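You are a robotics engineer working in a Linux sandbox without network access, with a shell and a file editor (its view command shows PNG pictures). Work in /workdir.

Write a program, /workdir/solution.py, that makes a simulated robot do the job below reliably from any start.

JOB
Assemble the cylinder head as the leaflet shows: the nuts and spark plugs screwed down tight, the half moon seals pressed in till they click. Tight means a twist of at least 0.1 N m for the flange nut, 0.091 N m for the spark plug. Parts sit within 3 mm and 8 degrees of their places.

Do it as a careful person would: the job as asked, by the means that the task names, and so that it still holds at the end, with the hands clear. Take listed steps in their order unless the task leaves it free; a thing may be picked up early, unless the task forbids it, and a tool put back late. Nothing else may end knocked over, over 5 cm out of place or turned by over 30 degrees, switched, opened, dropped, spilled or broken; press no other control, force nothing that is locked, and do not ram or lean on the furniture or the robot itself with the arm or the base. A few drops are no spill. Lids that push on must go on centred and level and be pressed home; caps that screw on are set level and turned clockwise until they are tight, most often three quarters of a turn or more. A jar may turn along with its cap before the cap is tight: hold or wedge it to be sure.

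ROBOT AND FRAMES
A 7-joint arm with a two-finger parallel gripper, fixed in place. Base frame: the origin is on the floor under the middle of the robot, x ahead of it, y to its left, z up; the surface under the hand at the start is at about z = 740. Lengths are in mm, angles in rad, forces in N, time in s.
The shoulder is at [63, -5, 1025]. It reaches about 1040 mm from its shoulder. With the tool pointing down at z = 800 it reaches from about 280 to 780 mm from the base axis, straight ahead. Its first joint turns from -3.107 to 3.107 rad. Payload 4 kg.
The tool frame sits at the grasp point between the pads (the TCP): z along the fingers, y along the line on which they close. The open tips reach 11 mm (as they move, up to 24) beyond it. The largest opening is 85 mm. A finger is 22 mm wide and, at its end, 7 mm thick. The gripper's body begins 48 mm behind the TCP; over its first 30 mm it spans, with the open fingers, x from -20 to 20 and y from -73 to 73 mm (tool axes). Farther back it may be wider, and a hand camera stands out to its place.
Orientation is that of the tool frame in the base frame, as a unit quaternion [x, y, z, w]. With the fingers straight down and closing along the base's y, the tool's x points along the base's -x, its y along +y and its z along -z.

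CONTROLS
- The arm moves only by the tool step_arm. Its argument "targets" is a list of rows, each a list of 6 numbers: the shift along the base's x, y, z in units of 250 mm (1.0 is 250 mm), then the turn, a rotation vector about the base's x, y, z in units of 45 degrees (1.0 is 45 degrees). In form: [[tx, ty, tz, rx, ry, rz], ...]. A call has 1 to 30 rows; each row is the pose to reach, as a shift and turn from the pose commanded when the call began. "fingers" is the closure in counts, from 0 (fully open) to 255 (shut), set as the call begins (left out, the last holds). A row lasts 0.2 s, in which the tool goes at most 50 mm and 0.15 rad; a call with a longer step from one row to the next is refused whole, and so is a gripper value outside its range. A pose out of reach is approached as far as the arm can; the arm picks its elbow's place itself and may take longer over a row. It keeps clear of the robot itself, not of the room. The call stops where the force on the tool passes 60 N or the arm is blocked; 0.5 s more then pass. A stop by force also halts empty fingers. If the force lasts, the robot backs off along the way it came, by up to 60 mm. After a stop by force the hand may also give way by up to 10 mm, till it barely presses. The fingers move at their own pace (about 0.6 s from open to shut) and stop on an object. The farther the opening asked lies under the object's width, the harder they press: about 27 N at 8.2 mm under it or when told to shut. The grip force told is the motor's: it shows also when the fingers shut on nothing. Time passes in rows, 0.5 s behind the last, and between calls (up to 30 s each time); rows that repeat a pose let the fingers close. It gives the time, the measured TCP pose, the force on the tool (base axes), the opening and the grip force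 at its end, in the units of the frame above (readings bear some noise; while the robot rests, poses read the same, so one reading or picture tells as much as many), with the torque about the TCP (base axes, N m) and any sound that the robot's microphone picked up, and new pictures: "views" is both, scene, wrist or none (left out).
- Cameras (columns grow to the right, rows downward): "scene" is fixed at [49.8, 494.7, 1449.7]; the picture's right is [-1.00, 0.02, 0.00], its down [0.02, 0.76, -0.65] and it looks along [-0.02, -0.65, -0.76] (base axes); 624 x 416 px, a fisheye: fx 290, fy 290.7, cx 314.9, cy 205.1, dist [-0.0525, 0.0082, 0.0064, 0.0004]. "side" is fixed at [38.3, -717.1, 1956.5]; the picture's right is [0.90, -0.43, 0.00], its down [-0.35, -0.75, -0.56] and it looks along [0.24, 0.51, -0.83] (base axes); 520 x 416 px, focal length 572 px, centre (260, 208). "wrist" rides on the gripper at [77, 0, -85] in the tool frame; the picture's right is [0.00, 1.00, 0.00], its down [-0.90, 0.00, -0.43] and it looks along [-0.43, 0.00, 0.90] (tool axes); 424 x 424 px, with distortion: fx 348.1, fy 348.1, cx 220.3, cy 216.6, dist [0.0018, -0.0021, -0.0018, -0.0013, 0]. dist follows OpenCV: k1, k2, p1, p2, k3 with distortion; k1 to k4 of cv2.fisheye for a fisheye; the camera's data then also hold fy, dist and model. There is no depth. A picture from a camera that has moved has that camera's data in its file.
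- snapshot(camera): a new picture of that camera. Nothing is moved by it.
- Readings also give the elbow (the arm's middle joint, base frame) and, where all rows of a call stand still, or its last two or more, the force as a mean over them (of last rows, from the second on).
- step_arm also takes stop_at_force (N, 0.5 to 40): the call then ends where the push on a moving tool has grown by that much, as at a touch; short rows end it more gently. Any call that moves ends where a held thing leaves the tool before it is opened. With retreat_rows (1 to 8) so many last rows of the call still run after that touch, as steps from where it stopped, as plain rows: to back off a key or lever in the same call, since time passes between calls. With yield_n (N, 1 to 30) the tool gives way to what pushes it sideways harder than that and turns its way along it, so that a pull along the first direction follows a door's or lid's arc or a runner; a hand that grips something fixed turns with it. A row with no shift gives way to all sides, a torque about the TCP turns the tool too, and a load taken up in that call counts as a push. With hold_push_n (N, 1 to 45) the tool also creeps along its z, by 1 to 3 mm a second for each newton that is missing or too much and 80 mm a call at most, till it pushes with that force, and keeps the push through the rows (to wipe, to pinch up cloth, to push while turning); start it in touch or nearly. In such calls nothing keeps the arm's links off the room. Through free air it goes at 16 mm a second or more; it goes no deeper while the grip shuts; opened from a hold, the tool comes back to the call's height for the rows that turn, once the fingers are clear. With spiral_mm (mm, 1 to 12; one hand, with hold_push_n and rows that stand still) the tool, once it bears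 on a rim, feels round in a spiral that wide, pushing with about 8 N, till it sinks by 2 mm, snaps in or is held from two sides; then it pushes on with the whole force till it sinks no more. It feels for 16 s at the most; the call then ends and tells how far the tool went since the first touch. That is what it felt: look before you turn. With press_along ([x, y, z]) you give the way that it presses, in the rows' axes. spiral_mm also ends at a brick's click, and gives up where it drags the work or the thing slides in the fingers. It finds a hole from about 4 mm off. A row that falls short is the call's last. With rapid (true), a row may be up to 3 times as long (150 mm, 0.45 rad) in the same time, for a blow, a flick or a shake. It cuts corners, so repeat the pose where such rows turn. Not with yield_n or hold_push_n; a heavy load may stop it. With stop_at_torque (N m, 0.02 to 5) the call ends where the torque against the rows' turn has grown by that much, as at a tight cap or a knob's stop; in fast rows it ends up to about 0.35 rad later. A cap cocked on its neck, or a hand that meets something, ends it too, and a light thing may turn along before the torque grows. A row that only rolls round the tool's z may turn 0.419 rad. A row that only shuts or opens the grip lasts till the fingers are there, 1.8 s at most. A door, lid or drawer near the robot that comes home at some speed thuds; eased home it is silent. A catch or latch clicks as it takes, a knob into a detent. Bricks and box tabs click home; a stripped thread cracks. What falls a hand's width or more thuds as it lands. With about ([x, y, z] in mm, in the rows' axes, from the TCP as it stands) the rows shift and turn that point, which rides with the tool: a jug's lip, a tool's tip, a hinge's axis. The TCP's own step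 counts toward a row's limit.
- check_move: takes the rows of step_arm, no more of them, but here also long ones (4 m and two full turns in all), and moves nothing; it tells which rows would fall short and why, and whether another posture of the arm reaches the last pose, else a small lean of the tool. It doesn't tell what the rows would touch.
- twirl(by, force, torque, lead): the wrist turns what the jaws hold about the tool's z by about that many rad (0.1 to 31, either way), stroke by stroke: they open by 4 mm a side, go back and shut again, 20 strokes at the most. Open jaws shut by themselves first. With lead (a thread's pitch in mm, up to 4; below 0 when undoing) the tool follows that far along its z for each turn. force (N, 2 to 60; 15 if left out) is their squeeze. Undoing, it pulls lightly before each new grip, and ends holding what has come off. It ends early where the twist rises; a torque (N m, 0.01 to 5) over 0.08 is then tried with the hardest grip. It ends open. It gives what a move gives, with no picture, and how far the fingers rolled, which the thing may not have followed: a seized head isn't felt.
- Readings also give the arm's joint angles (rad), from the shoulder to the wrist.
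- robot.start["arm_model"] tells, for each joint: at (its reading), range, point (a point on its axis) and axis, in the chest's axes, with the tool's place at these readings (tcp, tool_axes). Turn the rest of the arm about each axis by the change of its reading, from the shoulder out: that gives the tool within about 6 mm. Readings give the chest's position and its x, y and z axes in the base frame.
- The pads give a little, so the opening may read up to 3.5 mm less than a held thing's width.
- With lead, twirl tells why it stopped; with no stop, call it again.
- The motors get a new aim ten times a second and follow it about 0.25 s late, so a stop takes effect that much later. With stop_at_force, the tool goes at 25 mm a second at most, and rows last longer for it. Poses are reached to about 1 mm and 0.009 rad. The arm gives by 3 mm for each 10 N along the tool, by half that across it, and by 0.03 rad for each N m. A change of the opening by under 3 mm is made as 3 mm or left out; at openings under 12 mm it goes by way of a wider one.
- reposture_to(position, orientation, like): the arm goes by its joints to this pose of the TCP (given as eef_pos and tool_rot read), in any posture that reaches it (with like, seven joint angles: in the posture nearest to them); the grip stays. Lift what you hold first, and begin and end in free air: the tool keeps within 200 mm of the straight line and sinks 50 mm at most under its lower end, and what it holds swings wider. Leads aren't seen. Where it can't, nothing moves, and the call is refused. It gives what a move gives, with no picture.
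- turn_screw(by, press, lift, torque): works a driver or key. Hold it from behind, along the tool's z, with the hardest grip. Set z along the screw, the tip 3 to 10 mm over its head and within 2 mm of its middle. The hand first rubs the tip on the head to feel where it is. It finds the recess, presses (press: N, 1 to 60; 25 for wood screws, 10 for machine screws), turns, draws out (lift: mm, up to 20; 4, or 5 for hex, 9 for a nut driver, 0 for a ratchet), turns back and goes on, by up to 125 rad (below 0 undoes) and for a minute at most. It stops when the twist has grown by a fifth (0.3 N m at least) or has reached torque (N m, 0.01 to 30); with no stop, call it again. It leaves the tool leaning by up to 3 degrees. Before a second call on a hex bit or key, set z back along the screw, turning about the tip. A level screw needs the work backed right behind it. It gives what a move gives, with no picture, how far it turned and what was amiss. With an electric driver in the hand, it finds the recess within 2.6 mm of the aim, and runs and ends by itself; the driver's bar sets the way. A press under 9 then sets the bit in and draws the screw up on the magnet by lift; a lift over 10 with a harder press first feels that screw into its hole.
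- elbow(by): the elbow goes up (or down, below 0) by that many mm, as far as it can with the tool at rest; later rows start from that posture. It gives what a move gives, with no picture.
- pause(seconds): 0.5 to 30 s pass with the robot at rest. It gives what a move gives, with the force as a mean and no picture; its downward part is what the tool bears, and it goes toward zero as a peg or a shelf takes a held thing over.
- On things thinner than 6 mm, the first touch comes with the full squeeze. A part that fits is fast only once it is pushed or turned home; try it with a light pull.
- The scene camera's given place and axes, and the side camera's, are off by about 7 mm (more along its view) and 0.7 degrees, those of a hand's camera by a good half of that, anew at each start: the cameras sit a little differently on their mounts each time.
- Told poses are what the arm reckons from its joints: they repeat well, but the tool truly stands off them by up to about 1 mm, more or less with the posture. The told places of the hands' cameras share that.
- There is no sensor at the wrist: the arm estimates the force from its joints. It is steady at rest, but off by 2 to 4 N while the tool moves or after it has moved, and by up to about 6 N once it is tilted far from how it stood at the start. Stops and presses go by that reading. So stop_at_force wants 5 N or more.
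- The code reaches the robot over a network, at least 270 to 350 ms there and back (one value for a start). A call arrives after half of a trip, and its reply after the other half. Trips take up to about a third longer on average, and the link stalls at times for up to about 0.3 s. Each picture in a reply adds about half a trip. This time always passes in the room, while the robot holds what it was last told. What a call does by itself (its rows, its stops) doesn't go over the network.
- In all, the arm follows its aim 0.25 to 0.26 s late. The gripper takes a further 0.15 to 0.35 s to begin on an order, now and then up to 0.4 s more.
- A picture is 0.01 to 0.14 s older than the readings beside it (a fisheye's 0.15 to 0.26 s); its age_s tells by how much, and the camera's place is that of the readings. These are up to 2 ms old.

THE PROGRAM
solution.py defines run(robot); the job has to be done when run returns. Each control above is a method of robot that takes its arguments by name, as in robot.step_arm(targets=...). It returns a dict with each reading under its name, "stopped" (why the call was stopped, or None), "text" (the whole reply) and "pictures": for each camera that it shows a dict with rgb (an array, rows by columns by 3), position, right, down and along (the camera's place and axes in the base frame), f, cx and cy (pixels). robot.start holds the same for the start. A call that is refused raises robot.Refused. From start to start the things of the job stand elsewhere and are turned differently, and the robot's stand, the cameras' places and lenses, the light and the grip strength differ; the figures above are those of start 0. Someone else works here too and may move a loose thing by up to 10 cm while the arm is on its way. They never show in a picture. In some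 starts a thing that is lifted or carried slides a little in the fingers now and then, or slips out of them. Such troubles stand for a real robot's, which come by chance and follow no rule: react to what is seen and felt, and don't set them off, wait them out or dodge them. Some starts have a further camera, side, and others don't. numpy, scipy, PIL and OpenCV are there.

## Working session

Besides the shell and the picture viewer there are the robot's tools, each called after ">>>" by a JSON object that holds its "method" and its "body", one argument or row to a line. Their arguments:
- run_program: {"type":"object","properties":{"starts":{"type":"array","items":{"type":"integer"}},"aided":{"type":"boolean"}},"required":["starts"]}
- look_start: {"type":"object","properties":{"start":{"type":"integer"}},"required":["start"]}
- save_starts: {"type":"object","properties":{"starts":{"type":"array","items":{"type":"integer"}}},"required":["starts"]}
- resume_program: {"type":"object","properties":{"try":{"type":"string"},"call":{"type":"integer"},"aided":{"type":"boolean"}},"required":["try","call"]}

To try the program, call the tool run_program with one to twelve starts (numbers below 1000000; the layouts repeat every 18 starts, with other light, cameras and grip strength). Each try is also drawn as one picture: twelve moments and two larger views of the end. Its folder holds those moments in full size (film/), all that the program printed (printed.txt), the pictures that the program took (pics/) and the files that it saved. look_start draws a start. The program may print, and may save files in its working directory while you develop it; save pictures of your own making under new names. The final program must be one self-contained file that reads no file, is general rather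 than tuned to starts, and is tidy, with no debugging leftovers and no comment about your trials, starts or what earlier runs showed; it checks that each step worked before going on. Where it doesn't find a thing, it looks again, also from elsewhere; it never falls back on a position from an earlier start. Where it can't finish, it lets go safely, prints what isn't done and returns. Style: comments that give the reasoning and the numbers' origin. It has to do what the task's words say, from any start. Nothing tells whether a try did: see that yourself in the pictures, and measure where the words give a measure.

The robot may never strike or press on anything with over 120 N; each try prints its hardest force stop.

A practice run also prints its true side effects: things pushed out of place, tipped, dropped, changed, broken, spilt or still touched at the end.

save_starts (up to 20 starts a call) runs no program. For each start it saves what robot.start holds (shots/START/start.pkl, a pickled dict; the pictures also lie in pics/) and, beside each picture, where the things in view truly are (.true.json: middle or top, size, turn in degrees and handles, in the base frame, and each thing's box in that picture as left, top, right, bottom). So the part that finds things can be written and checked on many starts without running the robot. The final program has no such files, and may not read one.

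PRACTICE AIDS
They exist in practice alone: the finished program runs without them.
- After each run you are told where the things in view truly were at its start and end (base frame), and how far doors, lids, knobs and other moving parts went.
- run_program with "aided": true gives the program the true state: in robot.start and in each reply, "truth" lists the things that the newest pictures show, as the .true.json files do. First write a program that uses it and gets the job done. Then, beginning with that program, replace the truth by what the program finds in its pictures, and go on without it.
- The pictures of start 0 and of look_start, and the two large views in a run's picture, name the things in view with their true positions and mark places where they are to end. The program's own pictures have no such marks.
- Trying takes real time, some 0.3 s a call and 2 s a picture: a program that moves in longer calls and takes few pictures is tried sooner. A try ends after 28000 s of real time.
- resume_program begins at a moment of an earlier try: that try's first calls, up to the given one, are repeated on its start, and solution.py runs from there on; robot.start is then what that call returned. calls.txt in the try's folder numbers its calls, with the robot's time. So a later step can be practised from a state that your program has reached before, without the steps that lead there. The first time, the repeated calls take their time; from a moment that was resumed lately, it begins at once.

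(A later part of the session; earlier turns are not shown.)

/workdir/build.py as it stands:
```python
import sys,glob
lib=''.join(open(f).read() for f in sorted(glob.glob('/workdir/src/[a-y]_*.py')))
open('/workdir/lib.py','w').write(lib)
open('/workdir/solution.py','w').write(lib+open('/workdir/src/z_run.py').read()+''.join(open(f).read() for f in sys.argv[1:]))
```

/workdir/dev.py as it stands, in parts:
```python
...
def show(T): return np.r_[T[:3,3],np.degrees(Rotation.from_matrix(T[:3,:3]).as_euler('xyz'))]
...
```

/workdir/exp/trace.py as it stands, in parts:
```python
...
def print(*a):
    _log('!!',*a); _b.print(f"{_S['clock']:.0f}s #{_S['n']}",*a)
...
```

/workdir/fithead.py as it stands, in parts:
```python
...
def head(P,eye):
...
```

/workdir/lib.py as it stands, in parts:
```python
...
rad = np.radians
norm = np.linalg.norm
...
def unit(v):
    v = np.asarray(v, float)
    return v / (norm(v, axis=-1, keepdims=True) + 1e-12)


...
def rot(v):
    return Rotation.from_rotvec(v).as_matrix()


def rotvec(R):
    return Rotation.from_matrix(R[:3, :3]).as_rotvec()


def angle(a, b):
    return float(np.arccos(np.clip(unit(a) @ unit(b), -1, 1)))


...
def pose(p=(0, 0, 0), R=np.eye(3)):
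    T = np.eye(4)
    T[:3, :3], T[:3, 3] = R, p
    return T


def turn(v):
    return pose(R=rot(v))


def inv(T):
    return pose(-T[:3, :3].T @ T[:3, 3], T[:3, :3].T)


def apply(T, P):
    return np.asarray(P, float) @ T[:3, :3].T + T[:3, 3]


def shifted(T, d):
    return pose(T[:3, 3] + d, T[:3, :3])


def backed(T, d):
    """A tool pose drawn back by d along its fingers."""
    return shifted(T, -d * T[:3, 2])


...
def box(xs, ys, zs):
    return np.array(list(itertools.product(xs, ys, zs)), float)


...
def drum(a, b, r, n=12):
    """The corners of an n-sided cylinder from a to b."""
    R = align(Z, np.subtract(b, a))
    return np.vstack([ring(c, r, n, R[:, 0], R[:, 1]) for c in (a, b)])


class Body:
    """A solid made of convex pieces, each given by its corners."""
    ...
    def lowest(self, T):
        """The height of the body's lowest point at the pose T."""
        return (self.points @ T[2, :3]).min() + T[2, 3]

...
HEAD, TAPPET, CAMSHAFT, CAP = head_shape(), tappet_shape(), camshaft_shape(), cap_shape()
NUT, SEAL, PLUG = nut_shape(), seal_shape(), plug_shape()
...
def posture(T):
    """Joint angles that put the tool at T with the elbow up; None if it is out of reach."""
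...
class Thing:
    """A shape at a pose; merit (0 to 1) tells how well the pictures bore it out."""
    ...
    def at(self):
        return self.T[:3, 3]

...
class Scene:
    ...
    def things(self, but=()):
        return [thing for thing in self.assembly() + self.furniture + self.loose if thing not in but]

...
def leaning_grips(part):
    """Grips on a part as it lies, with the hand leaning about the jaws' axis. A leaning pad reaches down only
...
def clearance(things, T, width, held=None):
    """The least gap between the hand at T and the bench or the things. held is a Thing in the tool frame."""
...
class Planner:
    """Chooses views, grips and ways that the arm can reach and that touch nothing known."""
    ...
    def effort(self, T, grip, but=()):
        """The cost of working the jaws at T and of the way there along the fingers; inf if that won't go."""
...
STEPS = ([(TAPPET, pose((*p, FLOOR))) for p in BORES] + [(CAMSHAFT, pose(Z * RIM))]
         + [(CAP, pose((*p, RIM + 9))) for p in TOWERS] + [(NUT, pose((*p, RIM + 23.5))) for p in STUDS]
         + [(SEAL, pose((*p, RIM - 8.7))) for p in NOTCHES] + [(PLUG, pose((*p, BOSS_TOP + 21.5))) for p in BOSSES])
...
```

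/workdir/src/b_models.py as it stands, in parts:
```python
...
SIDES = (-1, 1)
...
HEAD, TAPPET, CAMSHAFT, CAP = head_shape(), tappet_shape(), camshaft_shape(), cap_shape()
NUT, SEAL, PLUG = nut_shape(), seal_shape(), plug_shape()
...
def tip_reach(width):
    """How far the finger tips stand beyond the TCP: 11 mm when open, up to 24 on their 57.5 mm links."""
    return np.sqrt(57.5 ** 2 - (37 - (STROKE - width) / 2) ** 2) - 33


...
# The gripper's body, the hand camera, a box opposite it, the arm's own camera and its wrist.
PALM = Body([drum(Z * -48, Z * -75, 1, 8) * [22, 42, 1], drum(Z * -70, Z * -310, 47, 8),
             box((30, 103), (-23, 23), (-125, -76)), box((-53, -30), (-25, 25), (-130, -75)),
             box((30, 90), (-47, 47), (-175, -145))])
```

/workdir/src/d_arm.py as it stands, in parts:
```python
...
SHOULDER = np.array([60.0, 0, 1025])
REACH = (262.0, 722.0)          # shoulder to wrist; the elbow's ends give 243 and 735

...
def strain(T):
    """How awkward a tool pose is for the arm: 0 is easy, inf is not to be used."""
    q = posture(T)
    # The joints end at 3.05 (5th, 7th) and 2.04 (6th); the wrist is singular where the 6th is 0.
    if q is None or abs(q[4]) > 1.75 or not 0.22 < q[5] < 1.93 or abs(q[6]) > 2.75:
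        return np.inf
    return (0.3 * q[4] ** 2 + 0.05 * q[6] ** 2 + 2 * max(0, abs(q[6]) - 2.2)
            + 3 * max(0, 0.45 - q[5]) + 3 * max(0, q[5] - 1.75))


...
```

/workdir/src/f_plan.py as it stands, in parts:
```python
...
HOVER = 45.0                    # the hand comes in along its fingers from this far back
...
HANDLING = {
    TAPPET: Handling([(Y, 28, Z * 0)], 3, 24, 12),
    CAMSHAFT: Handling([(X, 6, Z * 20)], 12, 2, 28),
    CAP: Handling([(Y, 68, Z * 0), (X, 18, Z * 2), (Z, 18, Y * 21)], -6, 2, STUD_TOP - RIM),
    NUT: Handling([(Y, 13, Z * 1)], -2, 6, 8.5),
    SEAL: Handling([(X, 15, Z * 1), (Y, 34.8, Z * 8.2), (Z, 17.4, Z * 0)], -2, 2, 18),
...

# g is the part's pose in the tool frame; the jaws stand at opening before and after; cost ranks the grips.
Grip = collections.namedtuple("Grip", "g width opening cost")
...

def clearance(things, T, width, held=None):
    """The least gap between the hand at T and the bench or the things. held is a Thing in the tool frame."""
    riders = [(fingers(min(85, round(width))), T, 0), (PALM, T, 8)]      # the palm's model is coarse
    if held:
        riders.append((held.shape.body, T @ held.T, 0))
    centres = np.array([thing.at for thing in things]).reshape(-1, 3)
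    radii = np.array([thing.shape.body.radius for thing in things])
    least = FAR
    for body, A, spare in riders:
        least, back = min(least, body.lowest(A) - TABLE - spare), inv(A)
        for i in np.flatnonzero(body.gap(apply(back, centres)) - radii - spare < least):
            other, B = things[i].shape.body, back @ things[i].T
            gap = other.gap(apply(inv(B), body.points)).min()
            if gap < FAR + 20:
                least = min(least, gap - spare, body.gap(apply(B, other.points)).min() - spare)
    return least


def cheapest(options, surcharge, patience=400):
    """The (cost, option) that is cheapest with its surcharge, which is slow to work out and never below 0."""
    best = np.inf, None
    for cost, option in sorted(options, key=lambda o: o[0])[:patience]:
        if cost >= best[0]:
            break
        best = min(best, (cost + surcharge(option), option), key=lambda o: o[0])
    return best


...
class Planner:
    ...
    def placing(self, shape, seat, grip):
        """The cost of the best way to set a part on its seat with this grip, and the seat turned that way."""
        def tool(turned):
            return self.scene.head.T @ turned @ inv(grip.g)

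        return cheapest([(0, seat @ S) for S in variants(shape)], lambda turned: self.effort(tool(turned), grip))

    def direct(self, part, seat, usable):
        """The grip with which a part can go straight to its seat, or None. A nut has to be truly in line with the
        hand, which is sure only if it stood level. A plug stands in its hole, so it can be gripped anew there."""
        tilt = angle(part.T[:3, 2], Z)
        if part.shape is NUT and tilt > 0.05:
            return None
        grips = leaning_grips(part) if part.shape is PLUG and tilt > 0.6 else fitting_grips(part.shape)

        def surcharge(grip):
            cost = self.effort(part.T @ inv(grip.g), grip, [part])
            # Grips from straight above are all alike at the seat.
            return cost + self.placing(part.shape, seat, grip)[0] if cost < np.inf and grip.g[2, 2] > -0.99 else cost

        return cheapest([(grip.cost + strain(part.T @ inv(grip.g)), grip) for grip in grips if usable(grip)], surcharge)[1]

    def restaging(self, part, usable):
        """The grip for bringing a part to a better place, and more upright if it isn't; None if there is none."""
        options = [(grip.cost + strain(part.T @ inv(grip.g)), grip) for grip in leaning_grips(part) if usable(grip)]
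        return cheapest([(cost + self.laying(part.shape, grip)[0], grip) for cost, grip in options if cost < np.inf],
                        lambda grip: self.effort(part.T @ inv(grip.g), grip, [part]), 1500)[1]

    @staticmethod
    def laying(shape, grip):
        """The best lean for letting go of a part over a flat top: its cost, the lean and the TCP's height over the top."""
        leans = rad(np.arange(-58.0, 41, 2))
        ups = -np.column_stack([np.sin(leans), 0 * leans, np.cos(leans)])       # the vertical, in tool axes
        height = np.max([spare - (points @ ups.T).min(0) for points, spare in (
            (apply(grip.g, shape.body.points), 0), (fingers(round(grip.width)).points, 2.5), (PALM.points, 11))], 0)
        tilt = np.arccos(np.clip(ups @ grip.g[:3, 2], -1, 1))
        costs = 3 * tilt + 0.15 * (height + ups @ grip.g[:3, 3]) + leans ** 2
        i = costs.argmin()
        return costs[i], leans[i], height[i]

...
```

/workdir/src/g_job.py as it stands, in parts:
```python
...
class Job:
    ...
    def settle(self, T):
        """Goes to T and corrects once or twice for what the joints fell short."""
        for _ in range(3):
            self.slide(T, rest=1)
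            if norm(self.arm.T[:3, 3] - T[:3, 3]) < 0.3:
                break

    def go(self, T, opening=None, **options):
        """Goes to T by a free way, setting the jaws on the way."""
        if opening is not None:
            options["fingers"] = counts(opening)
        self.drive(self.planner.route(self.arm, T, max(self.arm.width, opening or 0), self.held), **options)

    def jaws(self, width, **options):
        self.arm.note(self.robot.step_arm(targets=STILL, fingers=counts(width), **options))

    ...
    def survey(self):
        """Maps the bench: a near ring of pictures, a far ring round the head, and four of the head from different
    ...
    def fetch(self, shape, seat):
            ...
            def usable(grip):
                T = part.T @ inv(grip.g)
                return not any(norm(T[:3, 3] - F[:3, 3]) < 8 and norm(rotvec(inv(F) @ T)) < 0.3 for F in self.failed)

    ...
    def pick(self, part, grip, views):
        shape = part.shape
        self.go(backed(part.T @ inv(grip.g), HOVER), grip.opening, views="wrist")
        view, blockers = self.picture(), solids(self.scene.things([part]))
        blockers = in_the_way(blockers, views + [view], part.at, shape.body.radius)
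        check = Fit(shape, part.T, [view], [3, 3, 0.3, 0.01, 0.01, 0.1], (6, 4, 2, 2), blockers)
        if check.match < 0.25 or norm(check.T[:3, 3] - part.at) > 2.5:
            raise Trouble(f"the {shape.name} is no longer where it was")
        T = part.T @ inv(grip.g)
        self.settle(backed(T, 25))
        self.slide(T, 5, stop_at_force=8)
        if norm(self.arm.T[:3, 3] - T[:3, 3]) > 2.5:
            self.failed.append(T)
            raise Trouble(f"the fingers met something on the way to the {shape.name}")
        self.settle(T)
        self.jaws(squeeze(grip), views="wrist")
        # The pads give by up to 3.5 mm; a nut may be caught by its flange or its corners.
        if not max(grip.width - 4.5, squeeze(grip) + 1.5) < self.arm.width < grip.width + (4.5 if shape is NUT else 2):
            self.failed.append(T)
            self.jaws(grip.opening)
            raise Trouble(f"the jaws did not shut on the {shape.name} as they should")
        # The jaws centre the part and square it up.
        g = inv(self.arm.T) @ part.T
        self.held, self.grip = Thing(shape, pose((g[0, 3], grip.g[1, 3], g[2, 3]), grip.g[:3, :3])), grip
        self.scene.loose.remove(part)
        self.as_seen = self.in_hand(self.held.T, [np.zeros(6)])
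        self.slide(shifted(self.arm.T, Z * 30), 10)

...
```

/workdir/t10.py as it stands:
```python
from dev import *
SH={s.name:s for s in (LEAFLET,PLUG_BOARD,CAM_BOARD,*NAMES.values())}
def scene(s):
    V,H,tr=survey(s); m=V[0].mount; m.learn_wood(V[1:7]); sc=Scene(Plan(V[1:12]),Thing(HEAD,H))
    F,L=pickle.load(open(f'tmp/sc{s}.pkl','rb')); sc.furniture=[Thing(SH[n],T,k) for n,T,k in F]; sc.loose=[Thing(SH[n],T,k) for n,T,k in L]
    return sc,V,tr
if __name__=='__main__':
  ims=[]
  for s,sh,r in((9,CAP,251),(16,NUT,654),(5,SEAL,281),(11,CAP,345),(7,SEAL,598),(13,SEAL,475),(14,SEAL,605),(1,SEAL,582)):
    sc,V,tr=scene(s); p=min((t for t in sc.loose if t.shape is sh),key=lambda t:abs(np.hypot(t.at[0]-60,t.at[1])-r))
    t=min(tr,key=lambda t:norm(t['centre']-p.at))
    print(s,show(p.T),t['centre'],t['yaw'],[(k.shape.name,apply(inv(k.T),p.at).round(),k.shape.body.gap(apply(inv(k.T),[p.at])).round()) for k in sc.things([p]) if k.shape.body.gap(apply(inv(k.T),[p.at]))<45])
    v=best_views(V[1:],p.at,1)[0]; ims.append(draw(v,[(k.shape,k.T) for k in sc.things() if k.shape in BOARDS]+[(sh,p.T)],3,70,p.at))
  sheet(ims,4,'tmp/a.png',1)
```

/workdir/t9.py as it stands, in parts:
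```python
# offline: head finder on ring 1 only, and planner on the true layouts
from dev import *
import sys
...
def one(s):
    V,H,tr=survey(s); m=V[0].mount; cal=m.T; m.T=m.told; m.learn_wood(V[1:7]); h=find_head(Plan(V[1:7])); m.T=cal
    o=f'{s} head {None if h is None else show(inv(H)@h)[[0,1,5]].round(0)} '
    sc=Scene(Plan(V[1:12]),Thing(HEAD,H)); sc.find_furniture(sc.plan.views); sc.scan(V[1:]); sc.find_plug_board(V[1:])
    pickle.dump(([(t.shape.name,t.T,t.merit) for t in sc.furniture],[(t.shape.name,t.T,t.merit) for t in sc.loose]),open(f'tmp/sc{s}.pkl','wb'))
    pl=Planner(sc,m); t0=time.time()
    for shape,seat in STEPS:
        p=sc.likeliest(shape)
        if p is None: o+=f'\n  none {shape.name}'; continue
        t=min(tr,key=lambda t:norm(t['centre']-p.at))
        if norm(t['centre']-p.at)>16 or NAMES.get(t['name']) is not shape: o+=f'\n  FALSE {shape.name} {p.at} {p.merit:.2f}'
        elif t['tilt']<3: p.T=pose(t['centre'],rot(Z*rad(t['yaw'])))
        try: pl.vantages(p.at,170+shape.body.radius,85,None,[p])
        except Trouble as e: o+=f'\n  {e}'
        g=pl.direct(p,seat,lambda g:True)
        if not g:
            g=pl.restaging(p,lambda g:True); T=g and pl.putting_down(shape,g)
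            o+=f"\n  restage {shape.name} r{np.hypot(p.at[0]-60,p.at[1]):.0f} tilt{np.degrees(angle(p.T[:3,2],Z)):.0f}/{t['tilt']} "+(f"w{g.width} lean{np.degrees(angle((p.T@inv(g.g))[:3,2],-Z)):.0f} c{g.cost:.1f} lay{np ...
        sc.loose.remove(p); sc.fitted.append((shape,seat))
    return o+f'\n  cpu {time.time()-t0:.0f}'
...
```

View /workdir/tmp/a.png

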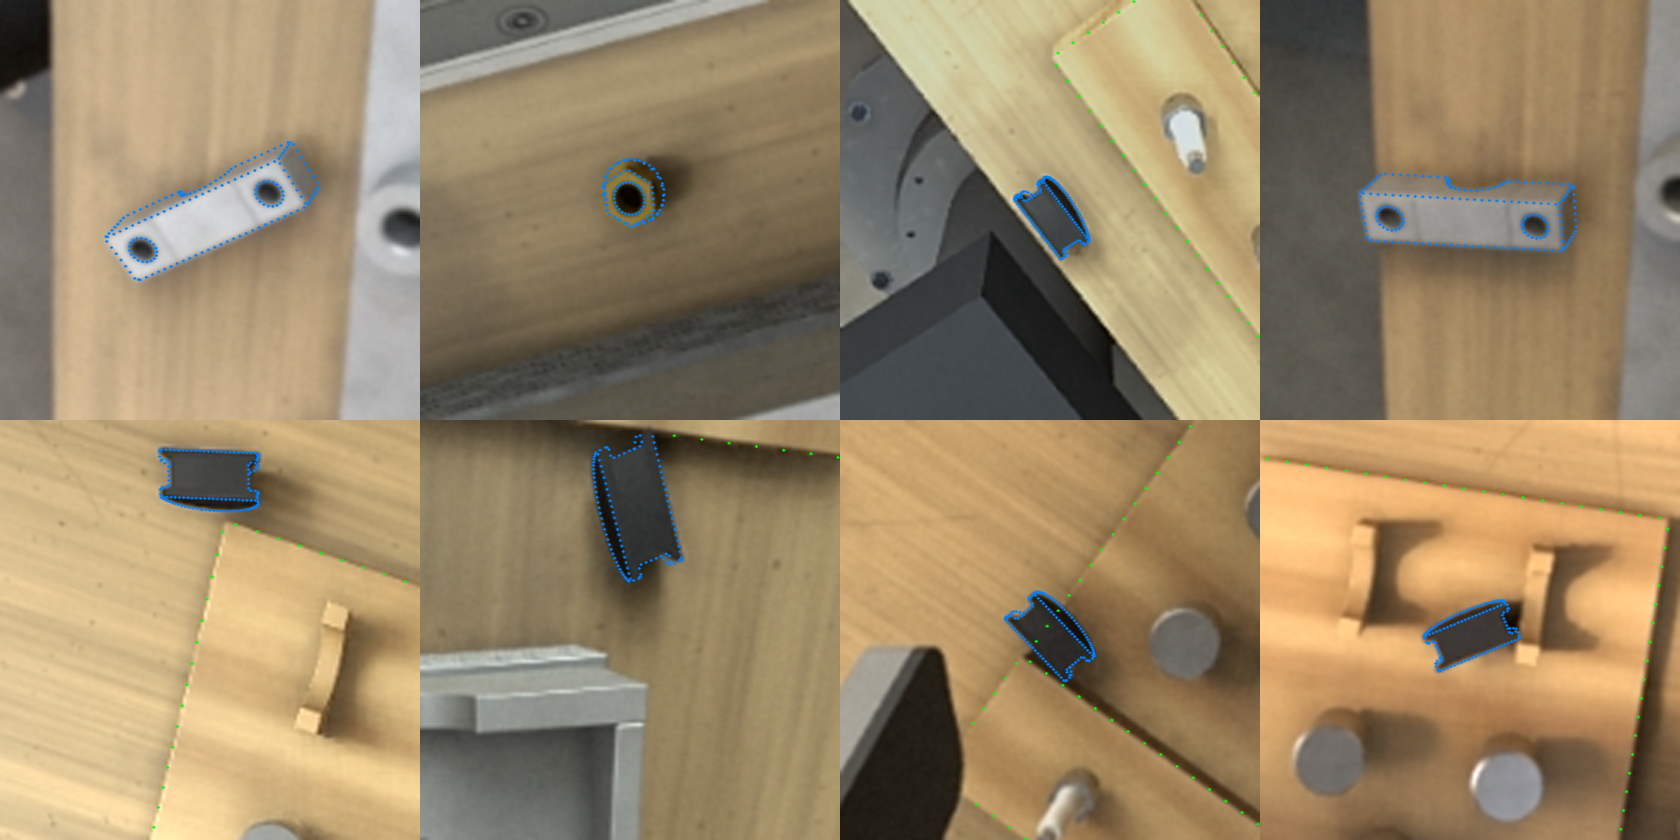

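```bash
cd /workdir && cat > t11.py <<'E'
from t10 import *
for s,sh,r in((9,CAP,251),(16,NUT,654)):
    sc,V,tr=scene(s); p=min((t for t in sc.loose if t.shape is sh),key=lambda t:abs(np.hypot(t.at[0]-60,t.at[1])-r))
    t=min(tr,key=lambda t:norm(t['centre']-p.at)); p.T=pose(t['centre'],rot(Z*rad(t['yaw'])))
    sc.fitted=STEPS[:5 if sh is CAP else 7]; pl=Planner(sc,V[0].mount); print(apply(inv(sc.head.T),p.at)); seen=set(); L=[]
    for g in leaning_grips(p):
        T=p.T@inv(g.g); key=tuple(T[:3,:3].round(2).ravel())
        c=clearance(sc.things([p]),backed(T,6),g.opening); e=pl.effort(T,g,[p]); q=posture(T)
        L.append((-c,key,g.width,g.opening,show(T)[3:].round(),None if q is None else q.round(2),round(e,1)))
    for l in sorted(L,key=lambda l:l[0]):
        if l[1] not in seen and len(seen)<16: seen.add(l[1]); print(round(-l[0],1),*l[2:])
E
python t11.py
```

```text
[ -29.61 -158.73    8.89]
13.5 18 28 [-180.    0. -143.] None inf
12.7 18 28 [180. -11.  37.] None inf
12.7 18 28 [-180.   11. -143.] None inf
12.6 18 28 [-180.  -11. -143.] [ 0.26  0.56  0.    2.33  0.17  0.43 -2.92] inf
11.8 18 28 [180. -22.  37.] None inf
11.8 18 28 [-180.   22. -143.] None inf
10.9 18 28 [180. -33.  37.] None inf
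10.9 18 28 [-180.   33. -143.] None inf
10.4 68 78 [180. -44. -53.] None inf
10.0 18 28 [180. -44.  37.] None inf
10.0 18 28 [-180.   44. -143.] None inf
9.7 68 78 [180. -55. -53.] [1.23 1.03 0.   2.41 1.2  0.82 2.8 ] inf
9.2 18 28 [180. -55.  37.] None inf
7.4 18 24 [-180.  -22. -143.] [ 0.33  0.66  0.    2.15  0.18  0.7  -2.98] inf
7.4 18 28 [180.   0.  37.] None inf
6.7 68 74 [-180.   33.  127.] None inf
[47.57 91.01  5.  ]
-1.8 13 26 [ 180.  -11. -176.] [ 0.48  1.31  0.    0.46 -0.08  1.55  2.74] inf
-3.7 13 26 [ 180.  -22. -176.] None inf
-6.0 13 26 [-180.  -11. -116.] [ 0.58  1.29  0.    0.51  0.1   1.51 -2.62] inf
-8.1 13 26 [180.   0.  64.] [ 0.52  1.07  0.    0.98 -0.    1.09  0.6 ] inf
-8.5 13 26 [180.   0.   4.] [ 0.52  1.1   0.    0.91 -0.    1.13 -0.45] inf
-9.3 13 22 [180. -44. -56.] [ 0.86  1.28  0.    0.81  0.75  1.38 -2.12] inf
-9.3 13 26 [-180.  -22. -116.] None inf
-10.5 13 26 [180.  44. 124.] [0.86 1.28 0.   0.81 0.75 1.38 1.02] inf
-11.4 13 26 [180. -11.   4.] [ 0.56  0.98  0.    1.22  0.13  0.77 -0.58] inf
-11.5 13 22 [180. -11. -56.] [ 0.61  1.09  0.    0.96  0.22  1.1  -1.69] inf
-11.5 13 22 [-180.   11.  124.] [0.61 1.09 0.   0.96 0.22 1.1  1.45] inf
-11.9 13 22 [180.   0. -56.] [ 0.51  1.09  0.    0.95  0.    1.1  -1.49] inf
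-11.9 13 22 [-180.    0.  124.] [0.51 1.09 0.   0.95 0.   1.1  1.65] inf
-12.0 13 22 [180. -11. 124.] [ 0.44  1.11  0.    0.91 -0.21  1.15  1.81] inf
-12.5 13 26 [180. -55. -56.] [ 0.92  1.4   0.    0.68  0.89  1.52 -2.17] inf
-14.1 13 26 [180. -33. -56.] [ 0.79  1.19  0.    0.89  0.6   1.25 -2.02] inf
```

```bash
cd /workdir && python - <<'E'
s=open('src/b_models.py').read()
a=s.index("PALM = Body")
s=s[:a]+'''PALM = Body([box((-20, 20), (-42, 42), (-48, -78)), drum(Z * -76, Z * -145, 1) * [39, 44, 1],
             box((30, 103), (-23, 23), (-125, -76)), box((-53, -30), (-25, 25), (-130, -75)),
             box((30, 90), (-47, 47), (-175, -145)), drum(Z * -140, Z * -310, 48)])


'''
open('src/b_models.py','w').write(s)
s=open('src/d_arm.py').read()
s=s.replace("REACH = (262.0, 722.0) ","REACH = (252.0, 724.0) ")
s=s.replace("abs(q[6]) > 2.75","abs(q[6]) > 2.95").replace("2 * max(0, abs(q[6]) - 2.2)","8 * max(0, abs(q[6]) - 2.2) ** 2")
open('src/d_arm.py','w').write(s)

s=open('src/f_plan.py').read()
a=s.index("# g is the part's pose"); b=s.index("def clearance")
s=s[:a]+'''# T is the tool's pose for the grip, g the part's pose in the tool frame once it is held; the jaws stand at
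# opening before and after; cost ranks the grips.
Grip = collections.namedtuple("Grip", "T g width opening cost")


def variants(shape):
    n = HANDLING[shape].turns
    return [turn(Z * 2 * np.pi * k / n) for k in range(n)]


def tool_at(tips, y, z, width):
    return pose(tips - z * tip_reach(width), np.column_stack([np.cross(y, z), y, z]))


def grips_at(part, T, width, cost, wider=0):
    """The grip with 5 mm of play on each side, and with 3 for tight places; none if the arm can't get there."""
    cost += strain(T)
    wider = 3 if part.shape is NUT else wider        # for its flange
    return [Grip(T, inv(T) @ part.T, width, width + wider + play, cost + extra)
            for play, extra in ((10, 0), (6, 0.8)) if cost < np.inf]


def fitting_grips(part):
    """The grips along the part's own axis. The camshaft's gear can be taken anywhere round its rim."""
    handling = HANDLING[part.shape]
    axis, width, _ = handling.jaws[0]
    upright = tool_at(Z * handling.tips, axis, -Z, width)
    leans = rad(range(-45, 46, 15)) if part.shape is CAMSHAFT else [0]
    return [grip for S in variants(part.shape) for lean in leans
            for grip in grips_at(part, part.T @ S @ turn(axis * lean) @ upright, width, 3 * abs(lean))]


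def leaning_grips(part, askew=0.0):
    """Grips on a part as it lies, with the hand leaning about the jaws' axis. A leaning pad reaches down only
    with one corner, so the part is also tried off the pad's middle. With askew the hand is turned by that
    much about the vertical, and the jaws turn the part after it as they shut."""
    shape, grips = part.shape, []
    floor = shape.body.lowest(part.T) + 2.7         # over a nut's flange
    for (axis, width, point), S in itertools.product(HANDLING[shape].jaws, variants(shape)[::1 + (shape is TAPPET)]):
        p = apply(part.T @ S, point)
        turned = Thing(shape, pose(p) @ turn(Z * askew) @ pose(-p) @ part.T)
        y = (turned.T @ S)[:3, :3] @ axis
        if abs(y[2]) > (0.55 if HANDLING[shape].turns < 12 else 0.27):
            continue
        sides = SIDES if axis is Z else [1]         # the variants reverse the other axes
        for side, lean, shift in itertools.product(sides, rad(range(-56, 57, 8)), (-7, -4, 0, 4, 7)):
            z = rot(y * lean) @ unit(y * y[2] - Z)
            x = np.cross(y, z)
            corner = p[2] + shift * x[2] - 11 * abs(x[2]) - (width / 2 + 10) * abs(y[2])
            deepest = min(7, (corner - floor) / -z[2])
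            for depth in np.arange(deepest, 0.5, -3.5):
                cost = 4 / (min(depth, 11 - abs(shift)) + 1) + lean ** 2 + 2 * abs(y[2]) + (axis is Z)
                grips += grips_at(turned, tool_at(p + shift * x + depth * z, side * y, z, width), width, cost,
                                  22 * abs(askew))
    return grips


'''+s[b:]
s=s.replace("(PALM, T, 8)]","(PALM, T, 4)]")
a=s.index("    def direct("); b=s.index("    @staticmethod")
s=s[:a]+'''    def direct(self, part, seat, usable):
        """The grip with which a part can go straight to its seat, or None. A nut has to be truly in line with the
        hand, which is sure only if it stood level. A plug stands in its hole, so it can be gripped anew there."""
        tilt = angle(part.T[:3, 2], Z)
        if part.shape is NUT and tilt > 0.05:
            return None
        grips = leaning_grips(part) if part.shape is PLUG and tilt > 0.6 else fitting_grips(part)

        def surcharge(grip):
            cost = self.effort(grip.T, grip, [part])
            # Grips along the part's axis are all alike at the seat.
            return cost + self.placing(part.shape, seat, grip)[0] if cost < np.inf and grip.g[2, 2] > -0.99 else cost

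        return cheapest([(grip.cost, grip) for grip in grips if usable(grip)], surcharge)[1]

    def restaging(self, part, usable):
        """The grip for bringing a part to a better place, and more upright if it isn't; None if there is none."""
        for turns in ([0], rad([-20, -10, 10, 20])):
            grips = [grip for askew in turns for grip in leaning_grips(part, askew) if usable(grip)]
            _, grip = cheapest([(grip.cost + self.laying(part.shape, grip)[0], grip) for grip in grips],
                               lambda grip: self.effort(grip.T, grip, [part]))
            if grip:
                return grip
        return None

'''+s[b:]
s=s.replace("def cheapest(options, surcharge, patience=400):","def cheapest(options, surcharge):").replace("key=lambda o: o[0])[:patience]:","key=lambda o: o[0]):")
s=s.replace("(PALM.points, 11)","(PALM.points, 8)")
s=s.replace("leans = rad(np.arange(-58.0, 41, 2))","leans = rad(np.arange(-60.0, 41, 2))")
s=s.replace("costs = 3 * tilt + 0.15","costs = 5 * tilt + 0.15")
open('src/f_plan.py','w').write(s)
s=open('src/g_job.py').read()
s=s.replace('''                T = part.T @ inv(grip.g)
                return not any(norm(T[:3, 3] - F[:3, 3]) < 8 and norm(rotvec(inv(F) @ T)) < 0.3 for F in self.failed)''','''                return not any(norm(grip.T[:3, 3] - T[:3, 3]) < 8 and norm(rotvec(inv(T) @ grip.T)) < 0.3
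                               for T in self.failed)''')
s=s.replace('''        shape = part.shape
        self.go(backed(part.T @ inv(grip.g), HOVER), grip.opening, views="wrist")''','''        shape, T = part.shape, grip.T
        self.go(backed(T, HOVER), grip.opening, views="wrist")''')
s=s.replace('''        T = part.T @ inv(grip.g)
        self.settle(backed(T, 25))''','''        self.settle(backed(T, 25))''')
s=s.replace('''        g = inv(self.arm.T) @ part.T
        self.held, self.grip = Thing(shape, pose((g[0, 3], grip.g[1, 3], g[2, 3]), grip.g[:3, :3])), grip''','''        self.held, self.grip = Thing(shape, shifted(grip.g, apply(inv(self.arm.T), T[:3, 3]) * [1, 0, 1])), grip''')
open('src/g_job.py','w').write(s)
s=open('t9.py').read()
s=s.replace("(p.T@inv(g.g))[:3,2]","g.T[:3,2]")
a=s.index("    V,H,tr=survey(s)"); b=s.index("    pl=Planner")
s=s[:a]+"    sc,V,tr=scene(s); m=V[0].mount; H=sc.head.T; o=f'{s}'\n"+s[b:]
s=s.replace("from dev import *","from t10 import *")
open('t12.py','w').write(s)
E
python build.py exp/trace.py;  OMP_NUM_THREADS=1 OPENBLAS_NUM_THREADS=1 python t12.py 0 3 4 5 9 10 11 14 15 16 17
```

```text
0
  restage half moon seal r512 tilt89/90 w34.8 lean24 c1.4 lay-60 -> tilt5 low742 [-169. -173.   12.]
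  cpu 2
3
  restage flange nut r487 tilt0/0 w13 lean8 c1.0 lay8 -> tilt0 low740 [118. 125.   6.]
  restage half moon seal r413 tilt34/29 w15 lean8 c1.0 lay40 -> tilt2 low740 [ 70. 124.   9.]
  cpu 2
4
  restage bearing cap r413 tilt93/90 w68 lean40 c2.1 lay-52 -> tilt1 low756 [249. -91.  25.]
  restage flange nut r811 tilt0/0 w13 lean24 c1.4 lay-24 -> tilt0 low740 [-125.  126.    6.]
  restage half moon seal r717 tilt36/35 w15 lean4 c1.8 lay-36 -> tilt0 low750 [249. -91.  18.]
  cpu 2
5
  restage half moon seal r531 tilt175/180 w15 lean40 c2.3 lay-60 -> tilt85 low751 [361.  52.  28.]
  restage half moon seal r281 tilt0/0 w34.8 lean16 c0.6 lay16 -> tilt0 low740 [158. 123.   9.]
  cpu 3
9
  restage bearing cap r251 tilt0/0 w18 lean8 c5.1 lay-8 -> tilt0 low749 [-270.    5.   18.]
  restage flange nut r344 tilt0/0 w13 lean8 c1.2 lay8 -> tilt0 low749 [-270.    5.   15.]
  restage half moon seal r513 tilt0/0 w34.8 lean8 c0.5 lay8 -> tilt0 low749 [-270.    5.   18.]
  restage half moon seal r391 tilt22/19 w34.8 lean37 c4.1 lay38 -> tilt1 low749 [-270.    5.   18.]
  cpu 4
10
  restage bearing cap r835 tilt87/90 w68 lean32 c1.2 lay-60 -> tilt59 low740 [ 80. 124.  12.]
  cpu 2
11
  restage bearing cap r345 tilt0/0 w18 lean0 c0.8 lay0 -> tilt0 low749 [333. -73.  18.]
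  restage flange nut r631 tilt0/0 w13 lean0 c0.8 lay0 -> tilt0 low749 [333. -73.  14.]
  restage half moon seal r492 tilt56/53 w15 lean4 c1.2 lay-56 -> tilt0 low749 [333. -39.  18.]
  cpu 3
14
  restage bearing cap r739 tilt0/0 w18 lean8 c0.5 lay-8 -> tilt0 low749 [-272.    9.   18.]
  restage flange nut r408 tilt47/45 w13 lean8 c1.7 lay40 -> tilt6 low740 [ 120. -191.    6.]
  restage half moon seal r605 tilt0/0 w34.8 lean0 c0.9 lay0 -> tilt0 low749 [ 320. -145.   18.]
  cpu 3
15
  restage bearing cap r616 tilt90/90 w68 lean16 c1.4 lay-60 -> tilt14 low749 [-340.   -7.   20.]
  restage flange nut r818 tilt0/0 w13 lean24 c1.4 lay-24 -> tilt0 low749 [-273.   -5.   14.]
  cpu 2
16
  restage bearing cap r862 tilt0/0 w18 lean32 c1.4 lay-32 -> tilt0 low749 [-302.  -28.   18.]
  restage flange nut r726 tilt0/0 w13 lean0 c0.8 lay0 -> tilt0 low749 [-302.  -28.   15.]
  restage flange nut r654 tilt0/0 NOGRIP
  restage half moon seal r596 tilt0/0 w34.8 lean0 c0.6 lay0 -> tilt0 low749 [-302.  -28.   18.]
  cpu 8
17
  restage bearing cap r746 tilt0/0 w68 lean8 c0.7 lay-8 -> tilt0 low740 [-143.  131.    9.]
  restage flange nut r734 tilt0/0 w13 lean8 c1.0 lay-8 -> tilt0 low740 [-119.  127.    5.]
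  restage half moon seal r414 tilt90/90 w34.8 lean40 c1.7 lay-50 -> tilt0 low741 [-225.  239.   10.]
  cpu 2
```

```bash
cd /workdir && cat > t11.py <<'E'
from t10 import *
import lib
for s,sh,r in((16,NUT,654),):
    sc,V,tr=scene(s); p=min((t for t in sc.loose if t.shape is sh),key=lambda t:abs(np.hypot(t.at[0]-60,t.at[1])-r))
    t=min(tr,key=lambda t:norm(t['centre']-p.at)); p.T=pose(t['centre'],rot(Z*rad(t['yaw'])))
    sc.fitted=STEPS[:5 if sh is CAP else 7]; pl=Planner(sc,V[0].mount); print(apply(inv(sc.head.T),p.at),show(inv(sc.head.T)@sc.furniture[0].T)); seen=set(); L=[]
    lib.strain=lambda T:0
    for g in [g for a in rad([-20,-10,0,10,20]) for g in leaning_grips(p,a)]:
        T=g.T; key=tuple(T[:3,:3].round(2).ravel())
        c=clearance(sc.things([p]),backed(T,6),g.opening); q=posture(T)
        L.append((-c,key,T,g.opening,show(inv(sc.head.T)@T)[3:].round(),None if q is None else q.round(2),[round(strain(k),1) for k in (T,backed(T,45),shifted(T,Z*25))]))
    for l in sorted(L,key=lambda l:l[0]):
        if l[1] not in seen and len(seen)<16: seen.add(l[1]); print(round(-l[0],1),*l[3:],min((clearance([k],backed(l[2],6),l[3]),k.shape.name) for k in sc.things([p]))[1])
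E
python t11.py
```

```text
[47.57 91.01  5.  ] [-35.63 133.96   0.     0.01   0.04  -2.22]
5.6 26 [ 180.  -16. -112.] None [inf, inf, inf] leaflet
4.6 26 [180. -16. -62.] [ 0.61  1.34  0.    0.4   0.17  1.61 -2.47] [np.float64(0.9), inf, np.float64(0.9)] leaflet
4.5 26 [ 180.  -16. -122.] None [inf, inf, inf] leaflet
4.3 26 [180. -16. -72.] None [inf, inf, inf] cylinder head
3.8 26 [180. -16. -82.] None [inf, inf, inf] cylinder head
3.8 26 [180. -16. -52.] [ 0.63  1.3   0.    0.5   0.21  1.53 -2.33] [np.float64(0.4), np.float64(0.4), np.float64(0.4)] cylinder head
3.6 26 [180. -16. -92.] None [inf, inf, inf] cylinder head
1.0 26 [ 180.   -8. -122.] [ 0.5   1.26  0.    0.56 -0.04  1.45  2.89] [np.float64(4.2), np.float64(4.2), np.float64(4.2)] camshaft
0.9 22 [ 180.  -16. -132.] None [inf, inf, inf] cylinder head
0.9 26 [ 180.   -8. -112.] [ 0.52  1.27  0.    0.55 -0.01  1.47  3.05] [inf, inf, inf] camshaft
-1.4 26 [180.  -8. -92.] [ 0.54  1.23  0.    0.63  0.03  1.42 -2.92] [np.float64(4.6), np.float64(4.6), np.float64(4.6)] cylinder head
-1.7 22 [ 180.  -24. -142.] None [inf, inf, inf] cylinder head
-2.0 26 [ 180.  -16. -142.] None [inf, inf, inf] cylinder head
-2.1 26 [180. -24. -32.] [ 0.71  1.27  0.    0.61  0.38  1.46 -2.11] [np.float64(0.3), np.float64(0.3), np.float64(0.3)] cylinder head
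-2.3 22 [ 180.  -24. -152.] None [inf, inf, inf] cylinder head
-2.7 26 [180. -24. -52.] None [inf, inf, inf] leaflet
```

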